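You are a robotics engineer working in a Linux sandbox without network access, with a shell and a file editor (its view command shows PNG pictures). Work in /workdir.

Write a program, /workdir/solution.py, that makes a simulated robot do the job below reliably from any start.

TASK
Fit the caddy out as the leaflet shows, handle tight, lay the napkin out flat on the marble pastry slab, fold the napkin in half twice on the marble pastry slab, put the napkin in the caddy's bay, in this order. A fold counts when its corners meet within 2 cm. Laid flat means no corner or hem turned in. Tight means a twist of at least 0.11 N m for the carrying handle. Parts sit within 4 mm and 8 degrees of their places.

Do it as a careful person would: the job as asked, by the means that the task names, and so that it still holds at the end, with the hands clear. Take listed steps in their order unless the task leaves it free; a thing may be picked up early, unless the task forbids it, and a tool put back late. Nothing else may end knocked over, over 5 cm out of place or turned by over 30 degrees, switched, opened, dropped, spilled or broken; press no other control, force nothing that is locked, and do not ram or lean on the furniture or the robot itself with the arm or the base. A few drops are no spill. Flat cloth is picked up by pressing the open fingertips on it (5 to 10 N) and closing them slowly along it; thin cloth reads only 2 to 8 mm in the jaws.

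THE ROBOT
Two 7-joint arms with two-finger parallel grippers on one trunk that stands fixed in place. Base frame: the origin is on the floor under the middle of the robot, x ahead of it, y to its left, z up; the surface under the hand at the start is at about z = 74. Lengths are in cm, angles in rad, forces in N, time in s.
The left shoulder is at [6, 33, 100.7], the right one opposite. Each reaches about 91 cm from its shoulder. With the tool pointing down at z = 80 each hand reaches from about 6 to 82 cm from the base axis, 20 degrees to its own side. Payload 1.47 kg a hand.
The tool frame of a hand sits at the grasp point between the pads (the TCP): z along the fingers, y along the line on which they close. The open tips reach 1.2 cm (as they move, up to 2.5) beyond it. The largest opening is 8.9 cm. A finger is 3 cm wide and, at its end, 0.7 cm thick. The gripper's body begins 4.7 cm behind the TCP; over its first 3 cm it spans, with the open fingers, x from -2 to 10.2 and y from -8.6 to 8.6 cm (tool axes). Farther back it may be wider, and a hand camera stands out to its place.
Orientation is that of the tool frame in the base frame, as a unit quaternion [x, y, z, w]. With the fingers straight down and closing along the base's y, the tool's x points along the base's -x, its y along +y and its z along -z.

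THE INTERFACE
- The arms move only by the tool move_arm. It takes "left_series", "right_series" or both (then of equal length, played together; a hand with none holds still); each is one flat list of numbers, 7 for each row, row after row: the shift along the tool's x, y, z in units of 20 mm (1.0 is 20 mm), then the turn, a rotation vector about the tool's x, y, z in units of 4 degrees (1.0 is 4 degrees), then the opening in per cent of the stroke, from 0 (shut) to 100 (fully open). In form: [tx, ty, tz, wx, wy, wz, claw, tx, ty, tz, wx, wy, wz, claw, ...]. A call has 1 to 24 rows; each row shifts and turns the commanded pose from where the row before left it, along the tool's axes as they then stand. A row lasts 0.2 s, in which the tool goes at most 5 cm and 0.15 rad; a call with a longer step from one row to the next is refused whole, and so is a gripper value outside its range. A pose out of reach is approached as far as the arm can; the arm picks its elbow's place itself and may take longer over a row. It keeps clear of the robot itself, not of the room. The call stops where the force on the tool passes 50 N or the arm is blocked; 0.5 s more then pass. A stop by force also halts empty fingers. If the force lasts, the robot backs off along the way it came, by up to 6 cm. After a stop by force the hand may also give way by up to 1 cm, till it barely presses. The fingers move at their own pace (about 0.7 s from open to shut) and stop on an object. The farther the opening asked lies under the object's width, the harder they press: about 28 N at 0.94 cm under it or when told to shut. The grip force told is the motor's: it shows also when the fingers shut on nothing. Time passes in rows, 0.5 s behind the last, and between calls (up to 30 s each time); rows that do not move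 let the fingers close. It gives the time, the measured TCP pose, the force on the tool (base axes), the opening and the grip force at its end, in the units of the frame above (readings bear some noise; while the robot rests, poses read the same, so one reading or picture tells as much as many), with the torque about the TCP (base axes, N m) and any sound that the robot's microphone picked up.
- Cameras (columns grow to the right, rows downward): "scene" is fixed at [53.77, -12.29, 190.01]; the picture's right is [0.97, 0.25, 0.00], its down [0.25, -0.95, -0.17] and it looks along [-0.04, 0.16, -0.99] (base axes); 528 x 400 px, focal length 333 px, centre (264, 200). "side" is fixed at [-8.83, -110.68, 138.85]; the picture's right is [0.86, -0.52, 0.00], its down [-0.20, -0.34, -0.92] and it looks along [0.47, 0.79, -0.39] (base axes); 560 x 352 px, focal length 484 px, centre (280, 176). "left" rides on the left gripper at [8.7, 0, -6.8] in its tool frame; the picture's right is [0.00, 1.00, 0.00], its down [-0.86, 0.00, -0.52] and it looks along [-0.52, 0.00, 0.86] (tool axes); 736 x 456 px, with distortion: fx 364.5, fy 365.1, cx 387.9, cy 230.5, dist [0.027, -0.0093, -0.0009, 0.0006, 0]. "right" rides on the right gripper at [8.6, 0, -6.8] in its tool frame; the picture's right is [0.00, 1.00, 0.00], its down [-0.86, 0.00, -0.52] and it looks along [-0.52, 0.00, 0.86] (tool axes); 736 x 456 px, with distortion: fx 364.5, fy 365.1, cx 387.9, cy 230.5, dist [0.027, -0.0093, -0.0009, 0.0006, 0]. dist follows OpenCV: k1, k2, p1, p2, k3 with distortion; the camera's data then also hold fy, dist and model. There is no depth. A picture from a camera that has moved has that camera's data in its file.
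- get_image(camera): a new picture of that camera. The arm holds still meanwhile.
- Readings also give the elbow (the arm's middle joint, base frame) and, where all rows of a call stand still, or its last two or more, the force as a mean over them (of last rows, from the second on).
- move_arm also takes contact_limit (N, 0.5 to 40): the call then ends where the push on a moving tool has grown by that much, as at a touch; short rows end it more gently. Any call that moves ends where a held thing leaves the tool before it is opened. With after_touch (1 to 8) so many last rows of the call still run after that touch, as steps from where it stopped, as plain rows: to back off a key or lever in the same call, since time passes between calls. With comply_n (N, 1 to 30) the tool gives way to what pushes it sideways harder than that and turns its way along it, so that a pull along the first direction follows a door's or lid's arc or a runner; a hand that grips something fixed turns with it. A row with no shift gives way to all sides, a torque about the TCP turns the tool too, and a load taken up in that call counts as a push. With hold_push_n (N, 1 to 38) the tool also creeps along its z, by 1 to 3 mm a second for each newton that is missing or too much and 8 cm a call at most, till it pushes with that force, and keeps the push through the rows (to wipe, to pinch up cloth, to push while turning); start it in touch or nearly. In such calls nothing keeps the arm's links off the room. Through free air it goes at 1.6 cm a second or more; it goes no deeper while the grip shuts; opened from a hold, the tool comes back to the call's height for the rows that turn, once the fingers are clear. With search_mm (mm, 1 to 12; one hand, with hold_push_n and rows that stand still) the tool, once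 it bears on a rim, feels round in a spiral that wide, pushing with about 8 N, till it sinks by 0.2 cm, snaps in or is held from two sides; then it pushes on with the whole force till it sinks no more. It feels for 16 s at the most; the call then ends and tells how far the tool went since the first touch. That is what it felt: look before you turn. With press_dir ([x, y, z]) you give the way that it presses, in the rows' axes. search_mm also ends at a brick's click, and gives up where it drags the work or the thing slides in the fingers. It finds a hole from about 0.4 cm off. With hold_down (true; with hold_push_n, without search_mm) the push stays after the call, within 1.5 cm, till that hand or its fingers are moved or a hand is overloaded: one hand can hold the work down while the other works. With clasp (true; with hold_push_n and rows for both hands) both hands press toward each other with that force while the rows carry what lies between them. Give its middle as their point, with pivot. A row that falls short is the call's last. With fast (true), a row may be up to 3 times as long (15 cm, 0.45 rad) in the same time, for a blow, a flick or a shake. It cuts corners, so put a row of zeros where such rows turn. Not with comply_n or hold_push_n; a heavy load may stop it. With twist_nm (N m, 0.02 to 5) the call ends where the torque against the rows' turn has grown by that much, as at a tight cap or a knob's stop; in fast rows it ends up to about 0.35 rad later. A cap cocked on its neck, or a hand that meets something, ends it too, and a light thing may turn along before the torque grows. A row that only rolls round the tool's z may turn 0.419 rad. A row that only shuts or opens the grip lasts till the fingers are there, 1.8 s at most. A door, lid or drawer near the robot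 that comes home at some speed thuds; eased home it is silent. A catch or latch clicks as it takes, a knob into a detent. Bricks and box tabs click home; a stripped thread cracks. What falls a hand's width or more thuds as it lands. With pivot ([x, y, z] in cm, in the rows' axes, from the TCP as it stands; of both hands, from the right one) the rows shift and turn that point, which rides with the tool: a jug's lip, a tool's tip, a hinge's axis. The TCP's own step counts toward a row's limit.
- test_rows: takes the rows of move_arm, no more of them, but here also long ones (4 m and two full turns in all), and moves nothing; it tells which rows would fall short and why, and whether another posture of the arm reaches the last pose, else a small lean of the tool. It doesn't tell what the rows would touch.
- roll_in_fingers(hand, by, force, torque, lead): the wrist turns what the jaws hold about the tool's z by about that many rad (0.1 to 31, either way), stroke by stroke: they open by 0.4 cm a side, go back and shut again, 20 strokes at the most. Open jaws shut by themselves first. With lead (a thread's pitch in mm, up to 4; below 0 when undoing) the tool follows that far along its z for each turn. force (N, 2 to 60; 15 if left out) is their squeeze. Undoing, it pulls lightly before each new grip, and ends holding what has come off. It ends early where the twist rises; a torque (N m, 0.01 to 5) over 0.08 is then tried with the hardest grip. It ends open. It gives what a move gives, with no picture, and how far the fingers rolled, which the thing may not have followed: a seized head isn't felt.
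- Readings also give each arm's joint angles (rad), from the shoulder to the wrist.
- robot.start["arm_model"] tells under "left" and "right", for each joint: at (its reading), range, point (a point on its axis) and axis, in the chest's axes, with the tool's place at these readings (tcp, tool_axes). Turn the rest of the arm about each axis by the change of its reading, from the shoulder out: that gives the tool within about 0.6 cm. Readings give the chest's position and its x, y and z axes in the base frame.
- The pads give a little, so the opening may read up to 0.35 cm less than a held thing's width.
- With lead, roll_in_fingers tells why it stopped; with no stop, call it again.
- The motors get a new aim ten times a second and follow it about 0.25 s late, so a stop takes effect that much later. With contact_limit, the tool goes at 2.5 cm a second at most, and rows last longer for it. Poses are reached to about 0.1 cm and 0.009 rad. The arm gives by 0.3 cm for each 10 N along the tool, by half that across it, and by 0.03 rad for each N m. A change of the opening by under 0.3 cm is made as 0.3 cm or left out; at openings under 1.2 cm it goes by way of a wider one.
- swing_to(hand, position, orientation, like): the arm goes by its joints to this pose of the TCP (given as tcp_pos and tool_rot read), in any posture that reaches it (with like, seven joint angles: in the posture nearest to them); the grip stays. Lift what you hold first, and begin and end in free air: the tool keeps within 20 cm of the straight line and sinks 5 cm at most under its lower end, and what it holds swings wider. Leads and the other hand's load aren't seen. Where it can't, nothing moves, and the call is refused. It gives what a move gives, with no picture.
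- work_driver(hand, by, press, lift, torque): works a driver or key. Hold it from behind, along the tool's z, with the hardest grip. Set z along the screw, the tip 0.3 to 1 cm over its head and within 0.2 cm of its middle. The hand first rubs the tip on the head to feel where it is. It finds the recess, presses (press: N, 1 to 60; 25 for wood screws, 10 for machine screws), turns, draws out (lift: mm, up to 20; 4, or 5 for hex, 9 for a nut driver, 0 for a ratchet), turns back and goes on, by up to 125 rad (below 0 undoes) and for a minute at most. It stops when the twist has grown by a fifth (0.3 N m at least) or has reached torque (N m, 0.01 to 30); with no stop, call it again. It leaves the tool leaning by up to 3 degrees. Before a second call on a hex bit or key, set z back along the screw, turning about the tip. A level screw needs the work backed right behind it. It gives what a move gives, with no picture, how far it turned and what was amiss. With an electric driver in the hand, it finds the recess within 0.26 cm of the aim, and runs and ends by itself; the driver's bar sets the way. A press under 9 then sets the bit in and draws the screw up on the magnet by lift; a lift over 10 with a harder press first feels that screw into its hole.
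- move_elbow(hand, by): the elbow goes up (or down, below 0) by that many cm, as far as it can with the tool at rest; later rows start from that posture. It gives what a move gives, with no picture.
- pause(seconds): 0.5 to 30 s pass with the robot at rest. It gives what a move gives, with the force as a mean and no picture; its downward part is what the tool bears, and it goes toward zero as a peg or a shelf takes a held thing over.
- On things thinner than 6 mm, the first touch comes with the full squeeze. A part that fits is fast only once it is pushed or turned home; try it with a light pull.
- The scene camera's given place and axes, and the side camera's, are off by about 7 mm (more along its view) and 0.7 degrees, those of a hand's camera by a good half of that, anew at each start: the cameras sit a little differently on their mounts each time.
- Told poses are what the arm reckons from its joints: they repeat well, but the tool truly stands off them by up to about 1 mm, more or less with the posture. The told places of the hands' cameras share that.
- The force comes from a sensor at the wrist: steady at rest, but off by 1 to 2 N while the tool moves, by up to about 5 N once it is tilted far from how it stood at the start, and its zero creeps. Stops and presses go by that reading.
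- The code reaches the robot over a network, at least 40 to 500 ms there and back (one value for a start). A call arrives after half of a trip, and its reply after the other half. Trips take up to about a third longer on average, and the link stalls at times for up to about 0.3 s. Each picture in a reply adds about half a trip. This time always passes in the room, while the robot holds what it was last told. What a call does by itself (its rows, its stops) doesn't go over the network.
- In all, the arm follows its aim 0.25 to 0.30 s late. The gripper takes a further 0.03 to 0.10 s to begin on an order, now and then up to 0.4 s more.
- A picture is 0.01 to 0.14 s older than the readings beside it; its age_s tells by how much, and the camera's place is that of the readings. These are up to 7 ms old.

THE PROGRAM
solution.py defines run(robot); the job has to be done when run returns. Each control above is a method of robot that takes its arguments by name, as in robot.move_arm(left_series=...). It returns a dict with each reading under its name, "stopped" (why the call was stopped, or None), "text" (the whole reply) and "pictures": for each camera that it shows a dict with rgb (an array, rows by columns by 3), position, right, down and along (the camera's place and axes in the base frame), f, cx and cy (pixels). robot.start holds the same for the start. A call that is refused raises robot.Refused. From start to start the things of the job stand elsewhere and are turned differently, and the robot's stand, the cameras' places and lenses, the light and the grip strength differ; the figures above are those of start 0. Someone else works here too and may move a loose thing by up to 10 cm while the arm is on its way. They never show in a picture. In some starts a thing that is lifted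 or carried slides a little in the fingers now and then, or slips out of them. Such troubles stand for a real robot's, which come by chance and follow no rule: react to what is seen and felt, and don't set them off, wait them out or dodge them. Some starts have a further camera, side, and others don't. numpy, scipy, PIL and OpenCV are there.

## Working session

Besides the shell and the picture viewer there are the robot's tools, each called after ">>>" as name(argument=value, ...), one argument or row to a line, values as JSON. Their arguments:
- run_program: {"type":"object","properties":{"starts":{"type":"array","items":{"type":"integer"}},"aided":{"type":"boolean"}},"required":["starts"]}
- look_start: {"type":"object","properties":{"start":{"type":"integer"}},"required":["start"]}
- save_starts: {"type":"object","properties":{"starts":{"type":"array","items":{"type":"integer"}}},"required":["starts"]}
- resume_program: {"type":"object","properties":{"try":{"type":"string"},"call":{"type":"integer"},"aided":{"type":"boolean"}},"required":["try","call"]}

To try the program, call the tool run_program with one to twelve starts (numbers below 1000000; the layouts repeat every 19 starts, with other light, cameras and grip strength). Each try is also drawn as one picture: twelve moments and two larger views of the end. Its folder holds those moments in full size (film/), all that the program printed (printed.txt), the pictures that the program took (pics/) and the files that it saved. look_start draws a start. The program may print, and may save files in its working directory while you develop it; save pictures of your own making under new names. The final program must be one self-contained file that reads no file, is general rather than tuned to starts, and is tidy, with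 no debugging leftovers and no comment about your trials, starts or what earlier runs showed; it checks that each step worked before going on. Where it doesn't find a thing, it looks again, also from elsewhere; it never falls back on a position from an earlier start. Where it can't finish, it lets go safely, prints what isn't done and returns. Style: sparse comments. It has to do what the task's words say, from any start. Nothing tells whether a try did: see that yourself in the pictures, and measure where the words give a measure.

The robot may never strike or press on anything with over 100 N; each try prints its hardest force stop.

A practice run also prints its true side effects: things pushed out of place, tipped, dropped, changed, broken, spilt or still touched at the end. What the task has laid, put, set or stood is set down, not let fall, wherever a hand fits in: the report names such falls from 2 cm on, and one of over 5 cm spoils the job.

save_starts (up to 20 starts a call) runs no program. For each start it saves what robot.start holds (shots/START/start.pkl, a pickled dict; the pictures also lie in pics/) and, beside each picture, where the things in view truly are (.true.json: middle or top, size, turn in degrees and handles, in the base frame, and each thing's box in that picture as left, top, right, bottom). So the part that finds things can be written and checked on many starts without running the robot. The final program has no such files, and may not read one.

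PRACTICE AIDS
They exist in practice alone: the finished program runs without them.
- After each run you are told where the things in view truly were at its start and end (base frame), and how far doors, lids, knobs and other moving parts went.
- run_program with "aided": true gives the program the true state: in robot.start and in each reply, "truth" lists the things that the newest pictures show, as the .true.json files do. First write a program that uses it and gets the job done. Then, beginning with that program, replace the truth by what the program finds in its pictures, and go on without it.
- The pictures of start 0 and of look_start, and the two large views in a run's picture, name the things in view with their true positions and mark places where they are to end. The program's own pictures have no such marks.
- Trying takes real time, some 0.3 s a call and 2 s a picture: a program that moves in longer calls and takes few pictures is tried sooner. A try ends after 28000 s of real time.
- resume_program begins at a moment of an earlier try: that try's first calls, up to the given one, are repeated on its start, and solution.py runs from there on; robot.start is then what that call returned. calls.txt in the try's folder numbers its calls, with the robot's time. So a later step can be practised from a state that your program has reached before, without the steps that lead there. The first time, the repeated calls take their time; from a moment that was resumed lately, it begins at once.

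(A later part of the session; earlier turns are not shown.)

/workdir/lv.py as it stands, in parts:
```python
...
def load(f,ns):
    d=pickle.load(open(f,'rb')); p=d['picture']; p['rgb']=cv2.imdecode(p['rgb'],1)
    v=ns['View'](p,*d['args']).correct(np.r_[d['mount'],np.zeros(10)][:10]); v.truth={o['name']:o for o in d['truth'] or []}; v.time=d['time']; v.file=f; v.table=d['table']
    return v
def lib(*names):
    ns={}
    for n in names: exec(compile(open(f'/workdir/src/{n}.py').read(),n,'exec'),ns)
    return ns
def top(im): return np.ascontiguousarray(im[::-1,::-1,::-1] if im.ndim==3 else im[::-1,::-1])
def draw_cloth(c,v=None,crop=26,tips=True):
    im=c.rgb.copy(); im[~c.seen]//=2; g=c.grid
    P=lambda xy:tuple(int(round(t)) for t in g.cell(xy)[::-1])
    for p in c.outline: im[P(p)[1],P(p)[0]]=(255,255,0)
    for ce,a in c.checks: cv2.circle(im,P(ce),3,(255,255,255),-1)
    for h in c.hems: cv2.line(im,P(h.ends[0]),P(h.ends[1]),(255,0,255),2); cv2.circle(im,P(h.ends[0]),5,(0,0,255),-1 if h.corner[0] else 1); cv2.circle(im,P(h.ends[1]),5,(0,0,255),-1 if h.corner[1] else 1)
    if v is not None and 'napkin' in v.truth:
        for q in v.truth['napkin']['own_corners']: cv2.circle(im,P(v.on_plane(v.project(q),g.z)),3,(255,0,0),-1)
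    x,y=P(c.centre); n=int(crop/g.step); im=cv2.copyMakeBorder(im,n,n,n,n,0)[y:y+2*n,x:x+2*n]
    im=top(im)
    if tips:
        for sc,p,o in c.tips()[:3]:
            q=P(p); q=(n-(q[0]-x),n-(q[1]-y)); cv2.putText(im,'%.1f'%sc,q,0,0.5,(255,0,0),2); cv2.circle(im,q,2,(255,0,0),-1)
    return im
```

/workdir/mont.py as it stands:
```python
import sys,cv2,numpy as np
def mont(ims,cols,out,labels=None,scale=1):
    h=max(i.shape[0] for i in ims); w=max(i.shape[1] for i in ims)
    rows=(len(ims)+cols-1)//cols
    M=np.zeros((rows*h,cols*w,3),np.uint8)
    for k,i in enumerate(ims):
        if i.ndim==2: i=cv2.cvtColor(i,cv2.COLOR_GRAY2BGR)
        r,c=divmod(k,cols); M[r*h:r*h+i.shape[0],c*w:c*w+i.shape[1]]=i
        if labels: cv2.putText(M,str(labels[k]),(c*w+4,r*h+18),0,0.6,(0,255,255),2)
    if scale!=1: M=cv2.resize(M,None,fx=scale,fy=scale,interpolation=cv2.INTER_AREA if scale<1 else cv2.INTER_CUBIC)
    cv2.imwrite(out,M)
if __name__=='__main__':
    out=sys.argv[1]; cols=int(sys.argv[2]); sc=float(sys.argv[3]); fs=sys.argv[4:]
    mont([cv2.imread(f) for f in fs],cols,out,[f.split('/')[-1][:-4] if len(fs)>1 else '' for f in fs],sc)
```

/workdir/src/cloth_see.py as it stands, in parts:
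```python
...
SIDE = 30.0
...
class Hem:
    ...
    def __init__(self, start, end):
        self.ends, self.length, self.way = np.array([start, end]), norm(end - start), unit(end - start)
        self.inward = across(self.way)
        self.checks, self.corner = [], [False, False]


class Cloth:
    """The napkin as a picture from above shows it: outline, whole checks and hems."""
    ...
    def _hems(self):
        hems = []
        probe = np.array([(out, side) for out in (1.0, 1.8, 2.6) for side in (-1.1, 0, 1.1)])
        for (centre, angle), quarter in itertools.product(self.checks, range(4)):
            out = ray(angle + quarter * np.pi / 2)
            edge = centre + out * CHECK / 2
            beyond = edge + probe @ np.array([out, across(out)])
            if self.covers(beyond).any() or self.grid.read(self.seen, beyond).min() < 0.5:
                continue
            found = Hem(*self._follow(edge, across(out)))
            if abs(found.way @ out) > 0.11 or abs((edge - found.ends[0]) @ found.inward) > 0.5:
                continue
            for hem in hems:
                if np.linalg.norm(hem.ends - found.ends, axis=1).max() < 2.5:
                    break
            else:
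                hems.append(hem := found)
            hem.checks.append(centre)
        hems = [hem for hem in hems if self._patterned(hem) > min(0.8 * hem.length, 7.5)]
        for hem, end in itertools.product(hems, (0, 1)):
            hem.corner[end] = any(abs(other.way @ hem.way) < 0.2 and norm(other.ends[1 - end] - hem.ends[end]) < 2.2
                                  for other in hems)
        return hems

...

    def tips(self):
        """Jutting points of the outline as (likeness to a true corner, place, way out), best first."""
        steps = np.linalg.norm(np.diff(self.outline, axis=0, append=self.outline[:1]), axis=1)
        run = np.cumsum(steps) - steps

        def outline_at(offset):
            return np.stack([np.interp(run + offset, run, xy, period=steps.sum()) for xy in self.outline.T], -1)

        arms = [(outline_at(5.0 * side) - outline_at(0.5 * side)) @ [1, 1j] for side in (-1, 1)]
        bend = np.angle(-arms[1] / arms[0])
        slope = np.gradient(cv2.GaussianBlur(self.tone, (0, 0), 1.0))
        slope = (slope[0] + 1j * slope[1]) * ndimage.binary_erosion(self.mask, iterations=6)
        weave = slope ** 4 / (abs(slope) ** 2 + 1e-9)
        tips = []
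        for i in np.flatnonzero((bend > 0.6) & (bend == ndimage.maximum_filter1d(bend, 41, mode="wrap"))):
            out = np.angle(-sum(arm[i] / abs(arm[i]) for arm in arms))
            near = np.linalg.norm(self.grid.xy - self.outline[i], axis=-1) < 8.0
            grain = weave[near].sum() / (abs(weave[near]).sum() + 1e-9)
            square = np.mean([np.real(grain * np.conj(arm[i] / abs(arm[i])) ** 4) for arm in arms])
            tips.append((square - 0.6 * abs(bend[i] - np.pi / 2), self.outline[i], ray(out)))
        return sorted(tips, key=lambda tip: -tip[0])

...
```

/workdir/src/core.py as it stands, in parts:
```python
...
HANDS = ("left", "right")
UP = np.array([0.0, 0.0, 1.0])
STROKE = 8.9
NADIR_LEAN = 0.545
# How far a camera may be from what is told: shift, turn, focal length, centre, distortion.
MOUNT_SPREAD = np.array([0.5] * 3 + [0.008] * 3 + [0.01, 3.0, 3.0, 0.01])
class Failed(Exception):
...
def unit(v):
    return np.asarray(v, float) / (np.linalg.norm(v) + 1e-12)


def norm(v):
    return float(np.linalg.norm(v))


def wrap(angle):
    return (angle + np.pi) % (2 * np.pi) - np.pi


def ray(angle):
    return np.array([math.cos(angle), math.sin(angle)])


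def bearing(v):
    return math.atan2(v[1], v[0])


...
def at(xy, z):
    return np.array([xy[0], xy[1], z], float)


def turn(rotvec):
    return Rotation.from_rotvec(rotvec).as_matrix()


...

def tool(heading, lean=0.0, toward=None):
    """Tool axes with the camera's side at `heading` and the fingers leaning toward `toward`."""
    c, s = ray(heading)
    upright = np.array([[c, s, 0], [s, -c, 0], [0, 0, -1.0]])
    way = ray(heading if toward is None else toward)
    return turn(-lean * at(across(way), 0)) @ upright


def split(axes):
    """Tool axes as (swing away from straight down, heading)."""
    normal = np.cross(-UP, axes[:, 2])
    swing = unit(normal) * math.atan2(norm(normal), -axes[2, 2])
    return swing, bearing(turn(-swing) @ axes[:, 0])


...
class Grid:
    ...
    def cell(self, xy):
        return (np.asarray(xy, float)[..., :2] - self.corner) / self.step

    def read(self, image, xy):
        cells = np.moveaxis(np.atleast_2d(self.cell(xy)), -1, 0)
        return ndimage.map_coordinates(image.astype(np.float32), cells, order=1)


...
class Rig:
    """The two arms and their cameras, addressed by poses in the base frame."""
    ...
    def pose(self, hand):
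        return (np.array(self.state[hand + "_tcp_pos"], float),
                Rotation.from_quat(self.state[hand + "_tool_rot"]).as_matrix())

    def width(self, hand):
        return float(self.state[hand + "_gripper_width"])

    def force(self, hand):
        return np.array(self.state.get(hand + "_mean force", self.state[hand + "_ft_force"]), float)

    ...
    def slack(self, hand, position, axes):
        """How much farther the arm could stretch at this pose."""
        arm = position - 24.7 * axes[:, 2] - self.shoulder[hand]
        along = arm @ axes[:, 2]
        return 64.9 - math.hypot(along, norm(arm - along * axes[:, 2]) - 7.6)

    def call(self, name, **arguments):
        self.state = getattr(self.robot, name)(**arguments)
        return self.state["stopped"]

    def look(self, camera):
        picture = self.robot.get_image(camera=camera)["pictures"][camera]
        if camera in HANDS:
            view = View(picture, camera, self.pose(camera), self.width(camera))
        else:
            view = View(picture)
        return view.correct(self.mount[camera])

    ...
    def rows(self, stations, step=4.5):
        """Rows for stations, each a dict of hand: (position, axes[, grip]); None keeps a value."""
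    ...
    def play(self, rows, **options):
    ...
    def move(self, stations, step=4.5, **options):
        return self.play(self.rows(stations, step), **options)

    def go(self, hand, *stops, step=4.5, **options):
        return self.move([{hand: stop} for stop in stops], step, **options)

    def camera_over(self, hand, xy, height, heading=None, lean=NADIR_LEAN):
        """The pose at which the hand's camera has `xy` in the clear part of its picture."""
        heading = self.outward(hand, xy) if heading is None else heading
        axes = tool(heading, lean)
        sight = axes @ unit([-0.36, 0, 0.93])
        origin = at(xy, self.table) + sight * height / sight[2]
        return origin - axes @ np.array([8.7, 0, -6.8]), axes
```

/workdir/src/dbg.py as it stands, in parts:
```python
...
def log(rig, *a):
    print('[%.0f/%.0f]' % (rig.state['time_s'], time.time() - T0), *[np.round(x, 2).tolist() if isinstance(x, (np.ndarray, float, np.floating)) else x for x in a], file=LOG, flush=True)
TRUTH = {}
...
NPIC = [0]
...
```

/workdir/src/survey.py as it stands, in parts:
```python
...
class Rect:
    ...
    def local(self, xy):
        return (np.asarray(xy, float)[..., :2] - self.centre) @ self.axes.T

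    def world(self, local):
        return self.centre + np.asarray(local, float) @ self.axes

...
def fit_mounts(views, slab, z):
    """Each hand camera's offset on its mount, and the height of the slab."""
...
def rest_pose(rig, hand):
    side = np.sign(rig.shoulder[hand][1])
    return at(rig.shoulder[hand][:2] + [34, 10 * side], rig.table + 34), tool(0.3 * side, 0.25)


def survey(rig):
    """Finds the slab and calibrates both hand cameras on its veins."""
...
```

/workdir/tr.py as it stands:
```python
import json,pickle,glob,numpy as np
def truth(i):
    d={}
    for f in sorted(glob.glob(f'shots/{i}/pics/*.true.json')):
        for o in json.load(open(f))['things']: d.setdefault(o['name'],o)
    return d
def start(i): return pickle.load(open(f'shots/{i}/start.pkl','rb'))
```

View /workdir/v/a.png

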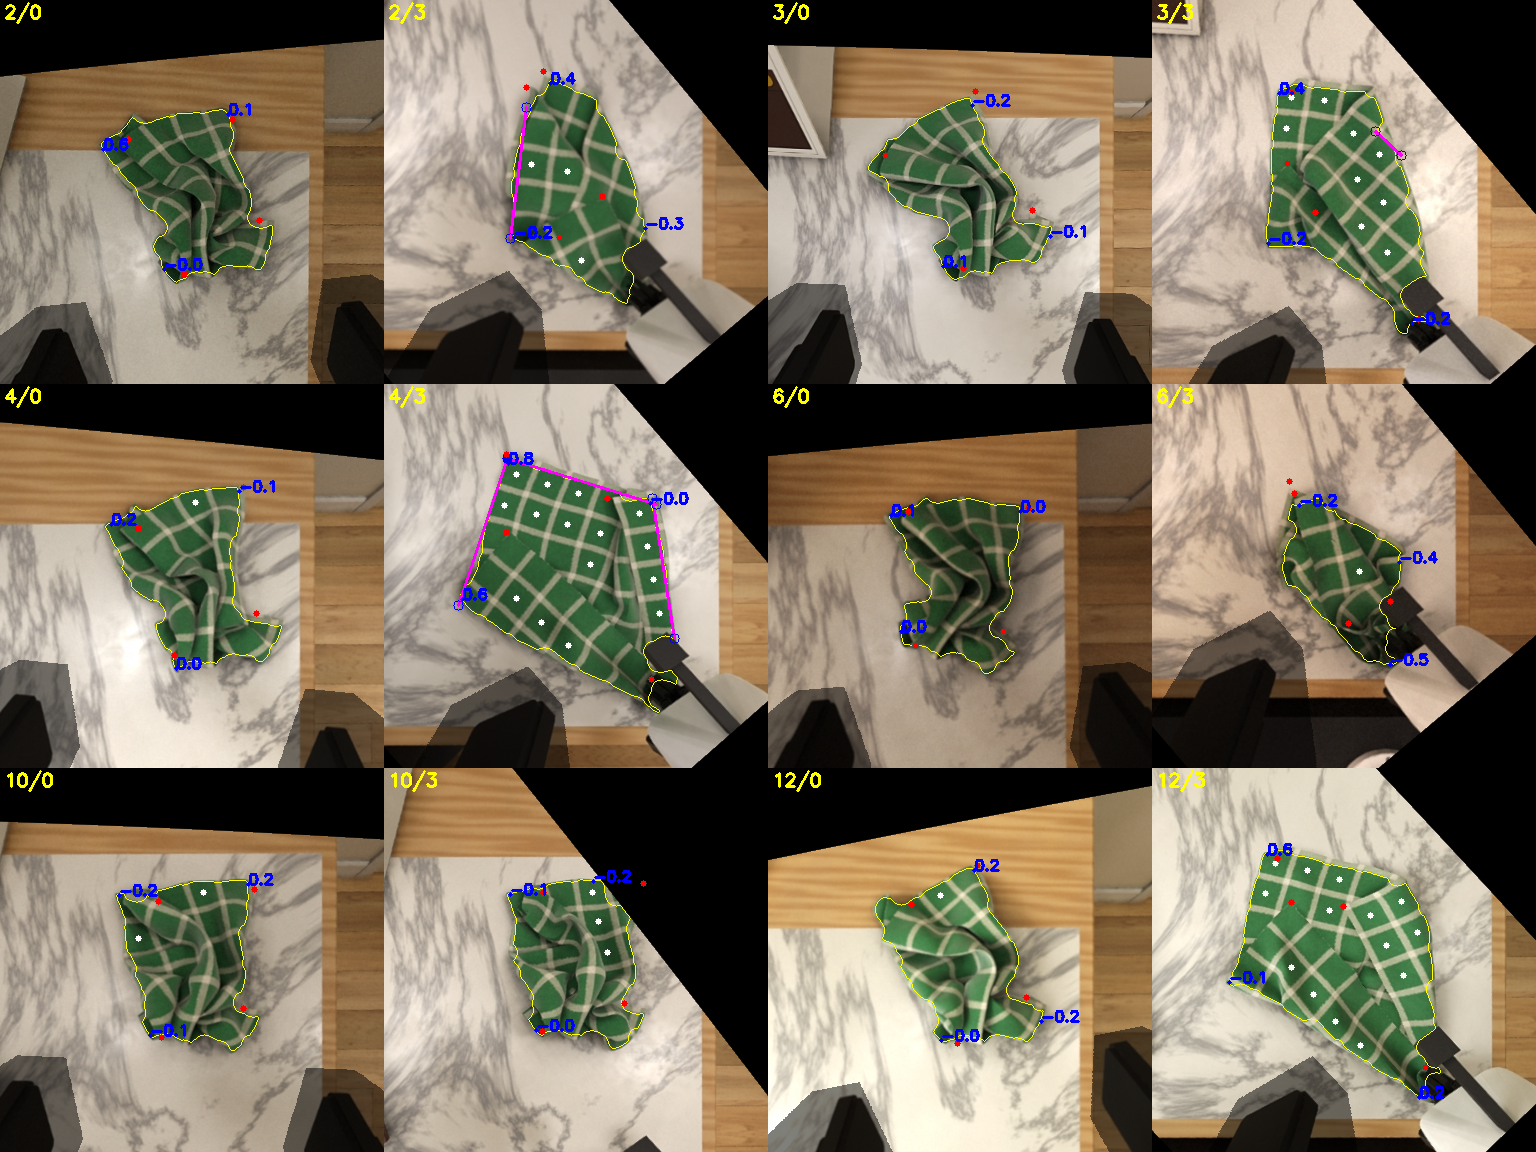

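```bash
cd /workdir && cat > t2.py <<'E'
from lv import *
ns=lib('core','cloth_see'); globals().update(ns)
ims=[]
P=Cloth._patterned
def pp(self,h):
    r=P(self,h); print('  ',h.ends.round(1).tolist(),round(h.length,1),len(h.checks),round(r,1)); return r
Cloth._patterned=pp
for s in [3,4,12]:
    fs=sorted(glob.glob(f'runs/004_start{s}/view_*')); print(s)
    v=load(fs[3],ns); c=Cloth(v,v.truth['napkin']['centre'],74.3); 
    x,y=c.grid.cell(c.centre).astype(int); ims.append(top((c.green*200+c.mask*55).astype(np.uint8))[::-1,::-1][x-170:x+170,y-170:y+170][::-1,::-1].copy())
    ce=np.array([k[0] for k in c.checks]); d=np.linalg.norm(ce[:,None]-ce,axis=-1); print(np.median(d[(d>3)&(d<5)]))
mont(ims,3,'v/a.png',scale=1.5)
E
python3 t2.py
```

```text
3
   [[57.7, -42.5], [60.7, -39.1]] 4.5 1 4.5
   [[66.1, -27.0], [46.4, -25.4]] 19.8 2 5.0
   [[65.4, -39.4], [66.8, -27.3]] 12.2 2 4.8
4.146904373444521
4
   [[46.5, -19.7], [33.1, -45.2]] 28.8 1 3.5
   [[42.0, -47.0], [59.4, -44.2]] 17.7 4 11.3
   [[59.7, -43.8], [58.8, -40.5]] 3.4 1 0.0
   [[64.5, -26.1], [46.1, -20.1]] 19.4 2 8.4
   [[58.8, -44.7], [64.4, -26.1]] 19.4 3 8.7
4.144271433667344
12
   [[37.4, -7.2], [23.7, -28.2]] 25.1 1 3.4
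   [[43.0, -29.7], [50.7, -26.2]] 8.4 2 4.4
   [[54.6, -8.4], [37.8, -4.1]] 17.4 2 3.8
   [[49.8, -27.1], [55.2, -8.8]] 19.1 3 6.2
4.222145976962215
```

View /workdir/v/a.png

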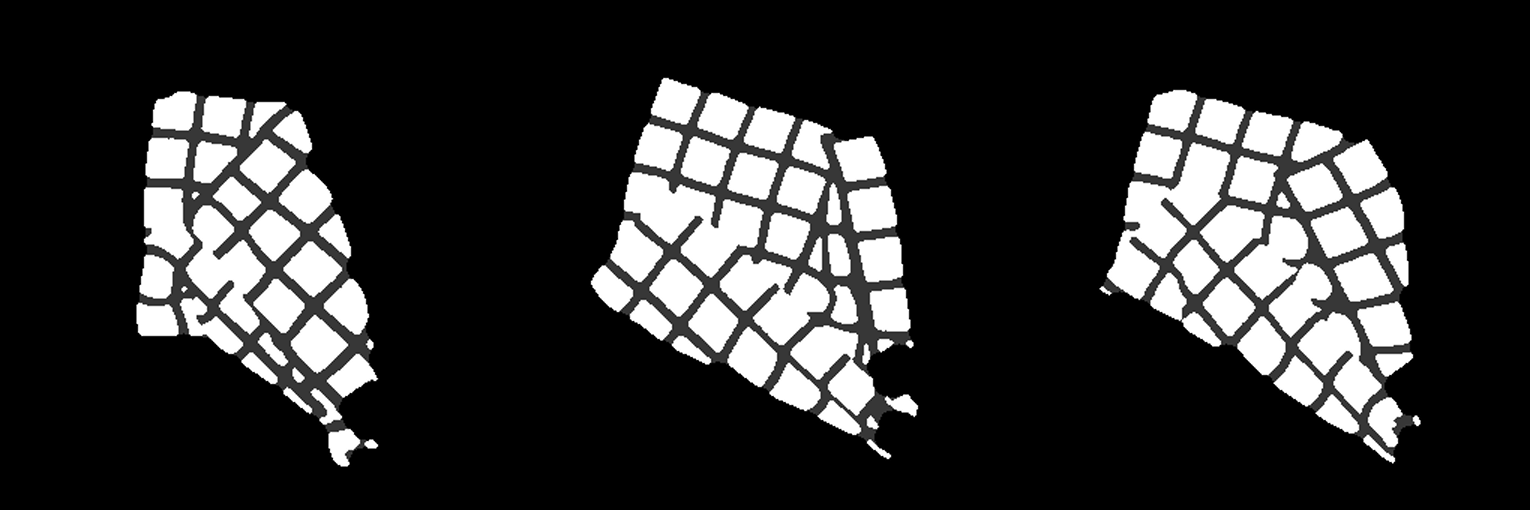

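```bash
cd /workdir && python3 - <<'E'
s=open('src/cloth_see.py').read()
a=s.index('        hems = [hem for hem in hems if self._patterned'); b=s.index('    def tips(self):')
s=s[:a]+'''        for hem, other, end in itertools.product(hems, hems, (0, 1)):
            if abs(other.way @ hem.way) < 0.25 and norm(other.ends[1 - end] - hem.ends[end]) < 2.6:
                reach = (other.ends[0] - hem.ends[0]) @ other.inward / (hem.way @ other.inward)
                gap = np.linalg.norm(self.outline - hem.ends[0] - reach * hem.way, axis=1).min()
                hem.corner[end] = 1.0 if gap < 0.55 else 0.5
        return [hem for hem in hems if len(hem.checks) > 1 or any(hem.corner)]

'''+s[b:]
s=s.replace("[], [False, False]","[], [0.0, 0.0]").replace("abs(found.way @ out) > 0.11","abs(found.way @ out) > 0.13")
open('src/cloth_see.py','w').write(s)

s=open('src/core.py').read()
s=s.replace('''        arm = position - 24.7 * axes[:, 2] - self.shoulder[hand]
        along = arm @ axes[:, 2]
        return 64.9 - math.hypot(along, norm(arm - along * axes[:, 2]) - 7.6)
''','''        arm = position - 24.7 * axes[..., 2] - self.shoulder[hand]
        along = (arm * axes[..., 2]).sum(-1)
        return 64.9 - np.hypot(along, np.sqrt((arm * arm).sum(-1) - along ** 2) - 7.6)
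''')
s=s.replace('''    def look(self, camera):
        picture''','''    def look(self, camera):
        if camera in HANDS:
            self.call("pause", seconds=0.5)
        picture''')
open('src/core.py','w').write(s)
s=open('src/dbg.py').read()
s=s.replace("def look(self, camera):\n","def look(self, camera):\n    if camera in HANDS: self.call('pause', seconds=0.5)\n")
open('src/dbg.py','w').write(s)
s=open('lv.py').read()
s=s.replace("-1 if h.corner[0] else 1","[1,2,-1][int(2*h.corner[0])]").replace("-1 if h.corner[1] else 1","[1,2,-1][int(2*h.corner[1])]")
open('lv.py','w').write(s)
E
cat > src/room.py <<'E'
# ---------------------------------------------------------------- room for the hands

# The hand as spheres (x, y, z, radius) in the tool's axes; the first two are the fingers.
HAND_SHAPE = np.array([(0, 2.2, 0.5, 1.8), (0, -2.2, 0.5, 1.8), (0, 4.2, -3.5, 2.2), (0, -4.2, -3.5, 2.2),
                       (0, 6.2, -7, 2.5), (0, -6.2, -7, 2.5), (7.6, 0, -7.4, 3.0), (6, 0, -12, 3.0),
                       (0, 0, -8, 4.0), (0, 0, -13, 5.0), (0, 0, -19, 5.2), (0, 0, -25, 5.5)])
FOREARM = np.array([7.6, 15.0, 23.0, 31.0])
RADII = np.concatenate([HAND_SHAPE[:, 3], np.full(len(FOREARM), 6.0)])
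AMPLE = 3.0


class Room:
    """Boxes that the hands keep clear of, and the choice of postures between them."""

    def __init__(self, rig):
        self.rig, self.boxes = rig, {}

    def distance(self, points, skip=()):
        nearest = np.full(points.shape[:-1], 99.0)
        for name, (rect, top) in self.boxes.items():
            if name not in skip:
                beside = np.maximum(abs(rect.local(points)) - rect.size / 2, 0)
                above = np.maximum(points[..., 2] - top, 0)
                nearest = np.minimum(nearest, np.sqrt((beside ** 2).sum(-1) + above ** 2))
        return nearest

    def spheres(self, hand, positions, axes):
        body = positions[:, None] + HAND_SHAPE[:, :3] @ axes.transpose(0, 2, 1)
        back = self.rig.shoulder[hand] + 12 * UP - body[:, -1]
        back /= np.linalg.norm(back, axis=1, keepdims=True)
        return np.concatenate([body, body[:, -1:] + FOREARM[:, None] * back[:, None]], 1)

    def margins(self, hand, positions, axes, skip=()):
        """The least room left in each pose: of reach, to the table and to the boxes."""
        spheres = self.spheres(hand, positions, axes)
        room = [self.rig.slack(hand, positions, axes) - 0.5, (self.distance(spheres, skip) - RADII).min(1),
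                (spheres[:, 4:, 2] - RADII[4:]).min(1) - self.rig.table]
        return np.min(room, axis=0), spheres

    def postures(self, grips, leans, skip=()):
        """For hands given as (fingertips, heading, wrist) the best of their (lean, toward): score and axes."""
        options = []
        for hand, (tips, heading, wrist) in grips.items():
            choices = np.array(leans(hand, tips, heading))
            axes = tool(heading, choices[:, 0], choices[:, 1])
            margin, spheres = self.margins(hand, tips - TIP * axes[..., 2], axes, skip)
            options.append((np.minimum(margin, min(AMPLE, 10 * (2.85 - abs(wrist)))), choices[:, 0] ** 2, axes, spheres))
        score, cost = options[0][:2]
        if len(options) == 2:
            (margin0, cost0, _, spheres0), (margin1, cost1, _, spheres1) = options
            apart = np.linalg.norm(spheres0[:, None, :, None] - spheres1[None, :, None], axis=-1)
            apart = (apart - RADII[:, None] - RADII).min((2, 3))
            score, cost = np.minimum(np.minimum.outer(margin0, margin1), apart - 1.0), np.add.outer(cost0, cost1)
        best = np.unravel_index(np.argmax(score - 6 * cost), score.shape)
        return float((score - 2 * cost)[best]), {hand: option[2][i] for hand, option, i in zip(grips, options, best)}
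E
python3 - <<'E'
s=open('/workdir/src/core.py').read()
a=s.index('def tool('); b=s.index('def split(')
s=s[:a]+'''def tool(heading, lean=0.0, toward=None):
    """Tool axes with the camera's side at `heading` and the fingers leaning toward `toward`."""
    c, s = ray(heading)
    toward = heading if toward is None else toward
    swing = np.stack([lean * np.sin(toward), -lean * np.cos(toward), 0 * lean], -1)
    return turn(swing) @ np.array([[c, s, 0], [s, -c, 0], [0, 0, -1.0]])


'''+s[b:]
s=s.replace("STROKE = 8.9\n","STROKE = 8.9\nTIP = 2.45\n")
open('/workdir/src/core.py','w').write(s)
E
cat > src/cloth_do.py <<'E'
# ---------------------------------------------------------------- handling the napkin

PINCH = 45.0
GATHER = PINCH / 100 * STROKE / 2
FINGER = 1.5


def along_ridge(hand, tips, heading):
    return [(lean, heading) for lean in np.linspace(-0.36, 0.36, 7)]


class Lay:
    """A way to take the napkin up and draw it out again.

    Places are given in the frame of the hold: from the middle between the fingers, x the way of the draw.
    """

    def __init__(self, frame, span, outline, follow, margin):
        self.frame, self.outline, self.follow, self.margin = frame, np.array(outline, float), follow, margin
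        self.points = np.array([(0, span / 2), (0, -span / 2)] if span else [(0, 0)], float)
        self.ridge = np.pi / 2 if span else 0.0
        self.length = -self.outline[:, 0].min()
        self.hang = np.linalg.norm(self.outline[:, None] - self.points, axis=-1).min(1).max()
        self.run = self.hang + 6.0


def frame_at(centre, angle):
    return Rect(centre, angle, (0, 0))


class Napkin:
    def __init__(self, rig, room, slab):
        self.rig, self.room, self.slab = rig, room, slab
        self.centre = slab.centre

    def look(self):
        rig = self.rig
        for spot in (self.centre, self.slab.centre, self.slab.centre + (0, 25), self.slab.centre + (15, 0)):
            for _ in range(2):
                rig.move([{hand: (at(rig.pose(hand)[0], max(rig.pose(hand)[0][2], rig.table + 16)), None, 100)
                           for hand in HANDS},
                          {"right": rig.camera_over("right", spot - (2, 0), 47), "left": rest_pose(rig, "left")}])
                try:
                    cloth = Cloth(rig.look("right"), spot, rig.table + 0.2)
                except Failed:
                    break
                spot = self.centre = cloth.centre
                if cloth.whole:
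                    return cloth
        raise Failed("the napkin could not be found")

    def leaning(self, hand, tips, heading):
        outward = self.rig.outward(hand, tips)
        return along_ridge(hand, tips, heading) + [(lean, outward) for lean in (0.2, 0.4, 0.6, 0.8)]

    def grips(self, lay, hold, frame, height):
        """Fingertips, heading and wrist angle of each hand when the hold stands at `frame`."""
        grips = {}
        for hand, (point, side) in hold.items():
            before, tips = lay.frame.world(point), at(frame.world(point), self.rig.table + height)
            start = lay.frame.angle + lay.ridge + side
            spin = wrap(frame.angle - lay.frame.angle)
            outward = self.rig.outward(hand, before)
            wrist = wrap(start - outward) + spin - wrap(self.rig.outward(hand, tips) - outward)
            grips[hand] = tips, start + spin, wrist
        return grips

    def holds(self, lay):
        """The ways to share out the pinches among the hands, best first."""
        holds = []
        for hands in itertools.permutations(HANDS, len(lay.points)):
            for sides in itertools.product((0, np.pi), repeat=len(hands)):
                hold = dict(zip(hands, zip(lay.points, sides)))
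                holds.append((self.room.postures(self.grips(lay, hold, lay.frame, 0), along_ridge)[0], hold))
        return sorted(holds, key=lambda hold: -hold[0])

    def ease(self, ends):
        """A quick measure of how well two hands can take hold at two places."""
        rig, way = self.rig, bearing(ends[1] - ends[0])
        ends = sorted(ends, key=lambda xy: norm(xy - rig.shoulder["left"][:2]) - norm(xy - rig.shoulder["right"][:2]))
        lay = Lay(frame_at(np.mean(ends, 0), bearing(ends[0] - ends[1]) - np.pi / 2), norm(ends[0] - ends[1]),
                  [(0, 0)], [], 0)
        return max(self.room.postures(self.grips(lay, dict(zip(HANDS, zip(lay.points, (side, np.pi)))), lay.frame, 0),
                                      along_ridge)[0] for side in (0, np.pi))

    def plan(self, lay):
        """The hold and the place to draw to that leave most room, also for the step after."""
        holds = [(score, hold) for score, hold in self.holds(lay) if score > 0]
        middle = (lay.outline.min(0) + lay.outline.max(0)) / 2
        rim = np.concatenate([lay.outline, (lay.outline + np.roll(lay.outline, 1, 0)) / 2])
        swept = np.concatenate([rim, rim - (lay.run - lay.length, 0)])
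        goals = []
        for angle, x, y in itertools.product(np.radians(np.arange(0, 360, 15)), *[np.arange(-12, 13, 3)] * 2):
            spin = abs(wrap(angle - lay.frame.angle))
            goal = frame_at(self.slab.centre + (x, y) - frame_at((0, 0), angle).world(middle), angle)
            margin = self.slab.margin(goal.world(lay.outline)).min() - lay.margin
            if holds and margin > 0 and (spin < 1.9 or len(lay.points) == 1):
                free = self.room.distance(np.insert(goal.world(swept), 2, self.rig.table, 1)).min() - 1.5
                far = norm(goal.world(middle) - self.rig.shoulder["left"][:2])
                if free > 0:
                    goals.append((0.3 * min(margin, free, 2.0) - 0.2 * spin - 0.02 * far, goal))
        goals = sorted(goals, key=lambda goal: -goal[0])[:400]
        goals = [(merit + max([self.ease(goal.world(ends)) for ends in lay.follow] or [AMPLE]), goal)
                 for merit, goal in goals]
        best = (-np.inf, None)
        for merit, goal in sorted(goals, key=lambda goal: -goal[0]):
            if merit + 2 * AMPLE < best[0]:
                break
            start = frame_at(goal.world((-lay.run, 0)), goal.angle)
            for score, hold in holds:
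                for frame, height, leans in ((goal, 0, along_ridge), (start, lay.hang + 2, self.leaning)):
                    if score > 0 and merit + 2 * score > best[0]:
                        score = min(score, self.room.postures(self.grips(lay, hold, frame, height), leans)[0])
                if score > 0 and merit + 2 * score > best[0]:
                    best = merit + 2 * score, (hold, goal)
        return best[1]

    def station(self, lay, hold, frame, height, leans=None, grip=None):
        grips = self.grips(lay, hold, frame, height)
        axes = self.room.postures(grips, leans or self.leaning)[1]
        return {hand: (grips[hand][0] - TIP * axes[hand][:, 2], axes[hand], grip) for hand in hold}

    def glide(self, lay, hold, first, last, path):
        """Stations along (frame, height, share), the leans passing by that share from one station's to another's."""
        stations = []
        for frame, height, share in path:
            station = {}
            for hand, (tips, heading, _) in self.grips(lay, hold, frame, height).items():
                axes = turn((1 - share) * split(first[hand][1])[0] + share * split(last[hand][1])[0]) @ tool(heading)
                station[hand] = tips - TIP * axes[:, 2], axes
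            stations.append(station)
        return stations

    def pinch(self, station):
        rig = self.rig

        def raised(by):
            return {hand: (position + by * UP, axes, PINCH) for hand, (position, axes, _) in station.items()}

        idle = {hand: rest_pose(rig, hand) for hand in HANDS if hand not in station}
        rig.move([raised(15) | idle, raised(3)])
        rig.move([raised(0.4)], step=1.0, contact_limit=4)
        rig.play({hand: [[0] * 6 + [PINCH]] * 4 for hand in station}, hold_push_n=7)
        rig.play({hand: [[0] * 6 + [grip] for grip in (*np.linspace(PINCH, 0, 7), 0, 0)] for hand in station},
                 hold_push_n=7)
        rig.grip.update(dict.fromkeys(station, 0.0))
        log(rig, 'pinch', *[x for hand in station for x in (hand, rig.pose(hand)[0] - station[hand][0], rig.width(hand), rig.force(hand))])

    def holding(self, hold):
        return all(self.rig.width(hand) > 0.08 for hand in hold)

    def draw(self, lay, hold, goal):
        """Pinches the napkin, lifts it and draws it out on the slab."""
        rig = self.rig
        taken = self.station(lay, hold, lay.frame, 0, along_ridge)
        self.pinch(taken)
        if not self.holding(hold):
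            return False
        start = frame_at(goal.world((-lay.run, 0)), goal.angle)
        top = lay.hang + 2
        hung, laid = self.station(lay, hold, start, top), self.station(lay, hold, goal, 0, along_ridge)
        spin, shift = wrap(goal.angle - lay.frame.angle), start.centre - lay.frame.centre
        rise = [(frame_at(lay.frame.centre + t * shift, lay.frame.angle + max(0, 1.5 * t - 0.5) * spin),
                 top * min(1, 1.6 * t), t) for t in np.linspace(0, 1, 13)[1:]]
        rig.move(self.glide(lay, hold, taken, hung, rise))
        rig.call("pause", seconds=1.0)
        log(rig, 'hang', [rig.width(h) for h in hold], [norm(rig.pose(h)[0] - hung[h][0]) for h in hold])
        if not self.holding(hold):
            return False
        slope = [(lay.run, top), (lay.run - 9, top - 4.5), (3.0, 1.5), (0, 0.8)]
        runs = np.linspace(lay.run, 0, math.ceil(lay.run / 2) + 1)[1:]
        heights = np.interp(runs, *np.array(slope[::-1]).T)
        rig.move(self.glide(lay, hold, hung, laid, [(frame_at(goal.world((-run, 0)), goal.angle), height,
                                                     1 - run / lay.run) for run, height in zip(runs, heights)]))
        log(rig, 'laid', [rig.width(h) for h in hold], [norm(rig.pose(h)[0] - laid[h][0]) for h in hold])
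        self.centre = goal.world(lay.outline.mean(0))
        self.release(lay, hold, goal, laid)
        return True

    def by_hem(self, hem):
        span = min(hem.length, SIDE) - 2 * FINGER
        frame = frame_at(hem.ends.mean(0) + (GATHER - 0.3) * hem.inward, bearing(-hem.inward))
        side = 1 if hem.corner[1] > hem.corner[0] else -1
        near = side * (span / 2 + FINGER)
        far, front, back = near - side * SIDE, GATHER, GATHER - SIDE
        outline = [(front, near), (front, far), (back, far), (back, near)]
        if hem.length > SIDE - 3:
            middle, reach = (front + back) / 2, SIDE / 2 - FINGER
            follow = [[(middle, reach), (middle, -reach)], [(middle + reach, 0), (middle - reach, 0)]]
            return Lay(frame, span, outline, follow, 2.5)
        return Lay(frame, span, outline, [[(front - FINGER, near - side * GATHER), (back + FINGER, near - side * GATHER)]], 0)

    def by_tip(self, place, out):
        end = 2.5 - SIDE * math.sqrt(2)
        outline = [(2.5, 0), (end + 13, 13), (end, 0), (end + 13, -13)]
        follow = [[(end + 2.5, 0), (end + 12, side * 9.5)] for side in (-1, 1)]
        return Lay(frame_at(place - 2.0 * out, bearing(out)), 0, outline, follow, -3)

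    def ways_to_spread(self, cloth):
        hems = sorted(cloth.hems, key=lambda hem: -hem.length - 10 * sum(hem.corner))
        for hem in hems:
            if hem.length > 14:
                yield self.by_hem(hem)
        for hem in hems:
            for end in (0, 1):
                if hem.corner[end]:
                    yield self.by_tip(hem.ends[end], unit((2 * end - 1) * hem.way - hem.inward))
        for _, place, out in cloth.tips():
            yield self.by_tip(place, out)

    def let_go(self):
        rig = self.rig
        if any(rig.grip[hand] < 5 for hand in HANDS):
            rig.move([{hand: (at(rig.pose(hand)[0], rig.table + 5),) for hand in HANDS if rig.grip[hand] < 5}])
        rig.move([{hand: (None, None, PINCH) for hand in HANDS} | {"rows": 3}])
E
cat > src/exp4.py <<'E'
import random
def release(self, lay, hold, goal, laid):
    rig = self.rig; out = at(ray(goal.angle), 0)
    kind = random.choice('ABCD') if len(hold) == 2 else 'B'
    P = lambda d, z, g: {h: (laid[h][0] + d * out + z * UP, laid[h][1], g) for h in hold}
    if kind == 'A':      # press, open while moving outward
        rig.move([P(0, 0.1, 0)]); 
        rig.play(rig.rows([P(GATHER * t, 0, PINCH * t) for t in np.linspace(0, 1, 7)[1:]]), hold_push_n=3)
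        rig.move([P(GATHER, 6, PINCH)], step=2)
    elif kind == 'B':    # just open and lift
        rig.move([P(0, 0.4, 0), P(0, 0.4, PINCH) | {'rows': 3}, P(0, 6, PINCH)], step=2)
    elif kind == 'C':    # press, open in place, wider
        rig.move([P(0, 0.1, 0)]); 
        rig.play(rig.rows([P(0, 0, 60 * t) for t in np.linspace(0, 1, 7)[1:]]), hold_push_n=3)
        rig.move([P(0, 6, 60)], step=2)
    elif kind == 'D':    # open a little higher up while moving on
        rig.move([P(0, 2.0, 0), P(0, 2.0, 25) | {'rows': 3}, P(1.5, 6, 25)], step=2)
    log(rig, 'release', kind)
Napkin.release = release

def setup(robot):
    rig = Rig(robot)
    for o in robot.start['truth']: TRUTH[o['name']] = o
    slab = survey(rig); log(rig, 'survey', slab.centre, rig.table, fit_mounts.info, rig.mount['left'] * 10, rig.mount['right'] * 10)
    rig.go('right', rig.camera_over('right', slab.centre + (22, 28), 42, 0.5, 0.75)); rig.look('right')
    room = Room(rig)
    for name, top in (('table caddy', 87.0), ('caddy leaflet', 100.5)):
        T = TRUTH[name]; r = Rect(T['centre'], np.radians(T['yaw']), T['size'][:2])
        if name == 'table caddy':
            room.boxes['caddy'] = r, 76.8; room.boxes['parts'] = Rect(r.world((0, 11.3)), r.angle, (24, 4.5)), 86.5
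        else: room.boxes[name] = r, top
    return rig, room, slab

def run(robot):
    rig, room, slab = setup(robot)
    nap = Napkin(rig, room, slab)
    for k in range(6):
        cloth = nap.look(); n = TRUTH['napkin']
        log(rig, 'LOOK', NPIC[0], 'open', n['lies_open'], 'checks', len(cloth.checks), 'hems', [(round(h.length), h.corner) for h in cloth.hems])
        if k == 5: break
        t = time.process_time()
        for lay in nap.ways_to_spread(cloth):
            plan = nap.plan(lay)
            log(rig, ' lay', len(lay.points), lay.frame.centre, np.degrees(lay.frame.angle), lay.points[0], plan and (list(plan[0]), [s for p, s in plan[0].values()], plan[1].centre - slab.centre, round(np.degrees(plan[1].angle))), time.process_time() - t)
            if plan:
                if not nap.draw(lay, *plan): nap.let_go()
                break
E
cat > t3.py <<'E'
from lv import *
from tr import *
import time
ns=lib('core','cloth_see','survey','room','cloth_do'); globals().update(ns)
np.set_printoptions(precision=1,suppress=True,linewidth=200)
class R: pass
for s in [2,3,4,6,10,12]:
    r=R(); r.start=start(s); rig=Rig(r); room=Room(rig); t=truth(s)
    T=t['table caddy']; c=Rect(T['centre'],np.radians(T['yaw']),T['size'][:2]); room.boxes['caddy']=c,76.8; room.boxes['parts']=Rect(c.world((0,11.3)),c.angle,(24,4.5)),86.5
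    slab=Rect(t['marble pastry slab']['top'],0,SLAB); room.boxes['l']=Rect(slab.centre+(25,34),0,(19,42)),100
    nap=Napkin(rig,room,slab)
    fs=sorted(glob.glob(f'runs/004_start{s}/view_*'))
    for k in (0,3):
        v=load(fs[k],ns); cl=Cloth(v,v.truth['napkin']['centre'],74.3); t0=time.time()
        for lay in nap.ways_to_spread(cl):
            plan=nap.plan(lay)
            print(s,k,len(lay.points),lay.frame.centre,round(np.degrees(lay.frame.angle)),lay.points[0],round(nap.holds(lay)[0][0],1),plan and (list(plan[0]),[round(s) for p,s in plan[0].values()],plan[1].centre-slab.centre,round(np.degrees(plan[1].angle))),round(time.time()-t0,1))
            if plan: break
E
python3 t3.py
```

```text
2 0 1 [ 68.2 -18. ] 84 [0. 0.] 3.0 (['right'], [3], array([-21.4,  16.2]), 120) 1.1
2 3 1 [ 49.9 -23.8] 16 [0. 0.] 3.0 (['right'], [0], array([15.1,  1.8]), 15) 1.1
3 0 1 [ 60.2 -33.4] 126 [0. 0.] 3.0 (['right'], [3], array([-4.2, 15.1]), 75) 1.1
3 3 2 [ 56.1 -27.9] 85 [0.  8.4] -3.7 None 0.0
3 3 1 [ 64.6 -28.3] 40 [0. 0.] 3.0 (['right'], [0], array([15.1,  1.8]), 15) 1.1
4 0 1 [ 77.3 -30.3] 69 [0. 0.] 2.8 (['right'], [0], array([10.2,  3.4]), 30) 1.1
4 3 2 [ 54.8 -24.7] 72 [0.  8.2] 1.3 None 0.3
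4 3 2 [ 41.3 -33.3] 152 [ 0.  12.9] 3.0 None 0.3
4 3 2 [ 60.  -34.9] -17 [0.  8.2] -6.4 None 0.4
4 3 2 [ 50.4 -43.9] -81 [0.  7.3] -12.6 None 0.4
4 3 1 [ 62.7 -27. ] 27 [0. 0.] 3.0 (['right'], [0], array([15.1,  1.8]), 15) 1.5
6 0 1 [ 68.6 -22. ] 72 [0. 0.] 3.0 (['right'], [0], array([-21.4,  19.2]), 120) 1.1
6 3 1 [ 40.9 -23.2] 40 [0. 0.] 3.0 (['right'], [0], array([-21.4,  19.2]), 120) 1.1
10 0 1 [ 68.8 -41.1] -46 [0. 0.] 3.0 (['right'], [0], array([15.7,  0. ]), 0) 1.0
10 3 1 [ 52.6 -32.3] 133 [0. 0.] 3.0 (['right'], [0], array([-22.2,  19.2]), 135) 1.0
12 0 1 [ 73.7 -22.6] -21 [0. 0.] 3.0 (['right'], [0], array([10.2, -9.4]), 330) 1.1
12 3 2 [ 50.8 -17.4] -16 [0. 8.] 2.9 (['left', 'right'], [3, 3], array([ 7. , -0.5]), 0) 0.1
```

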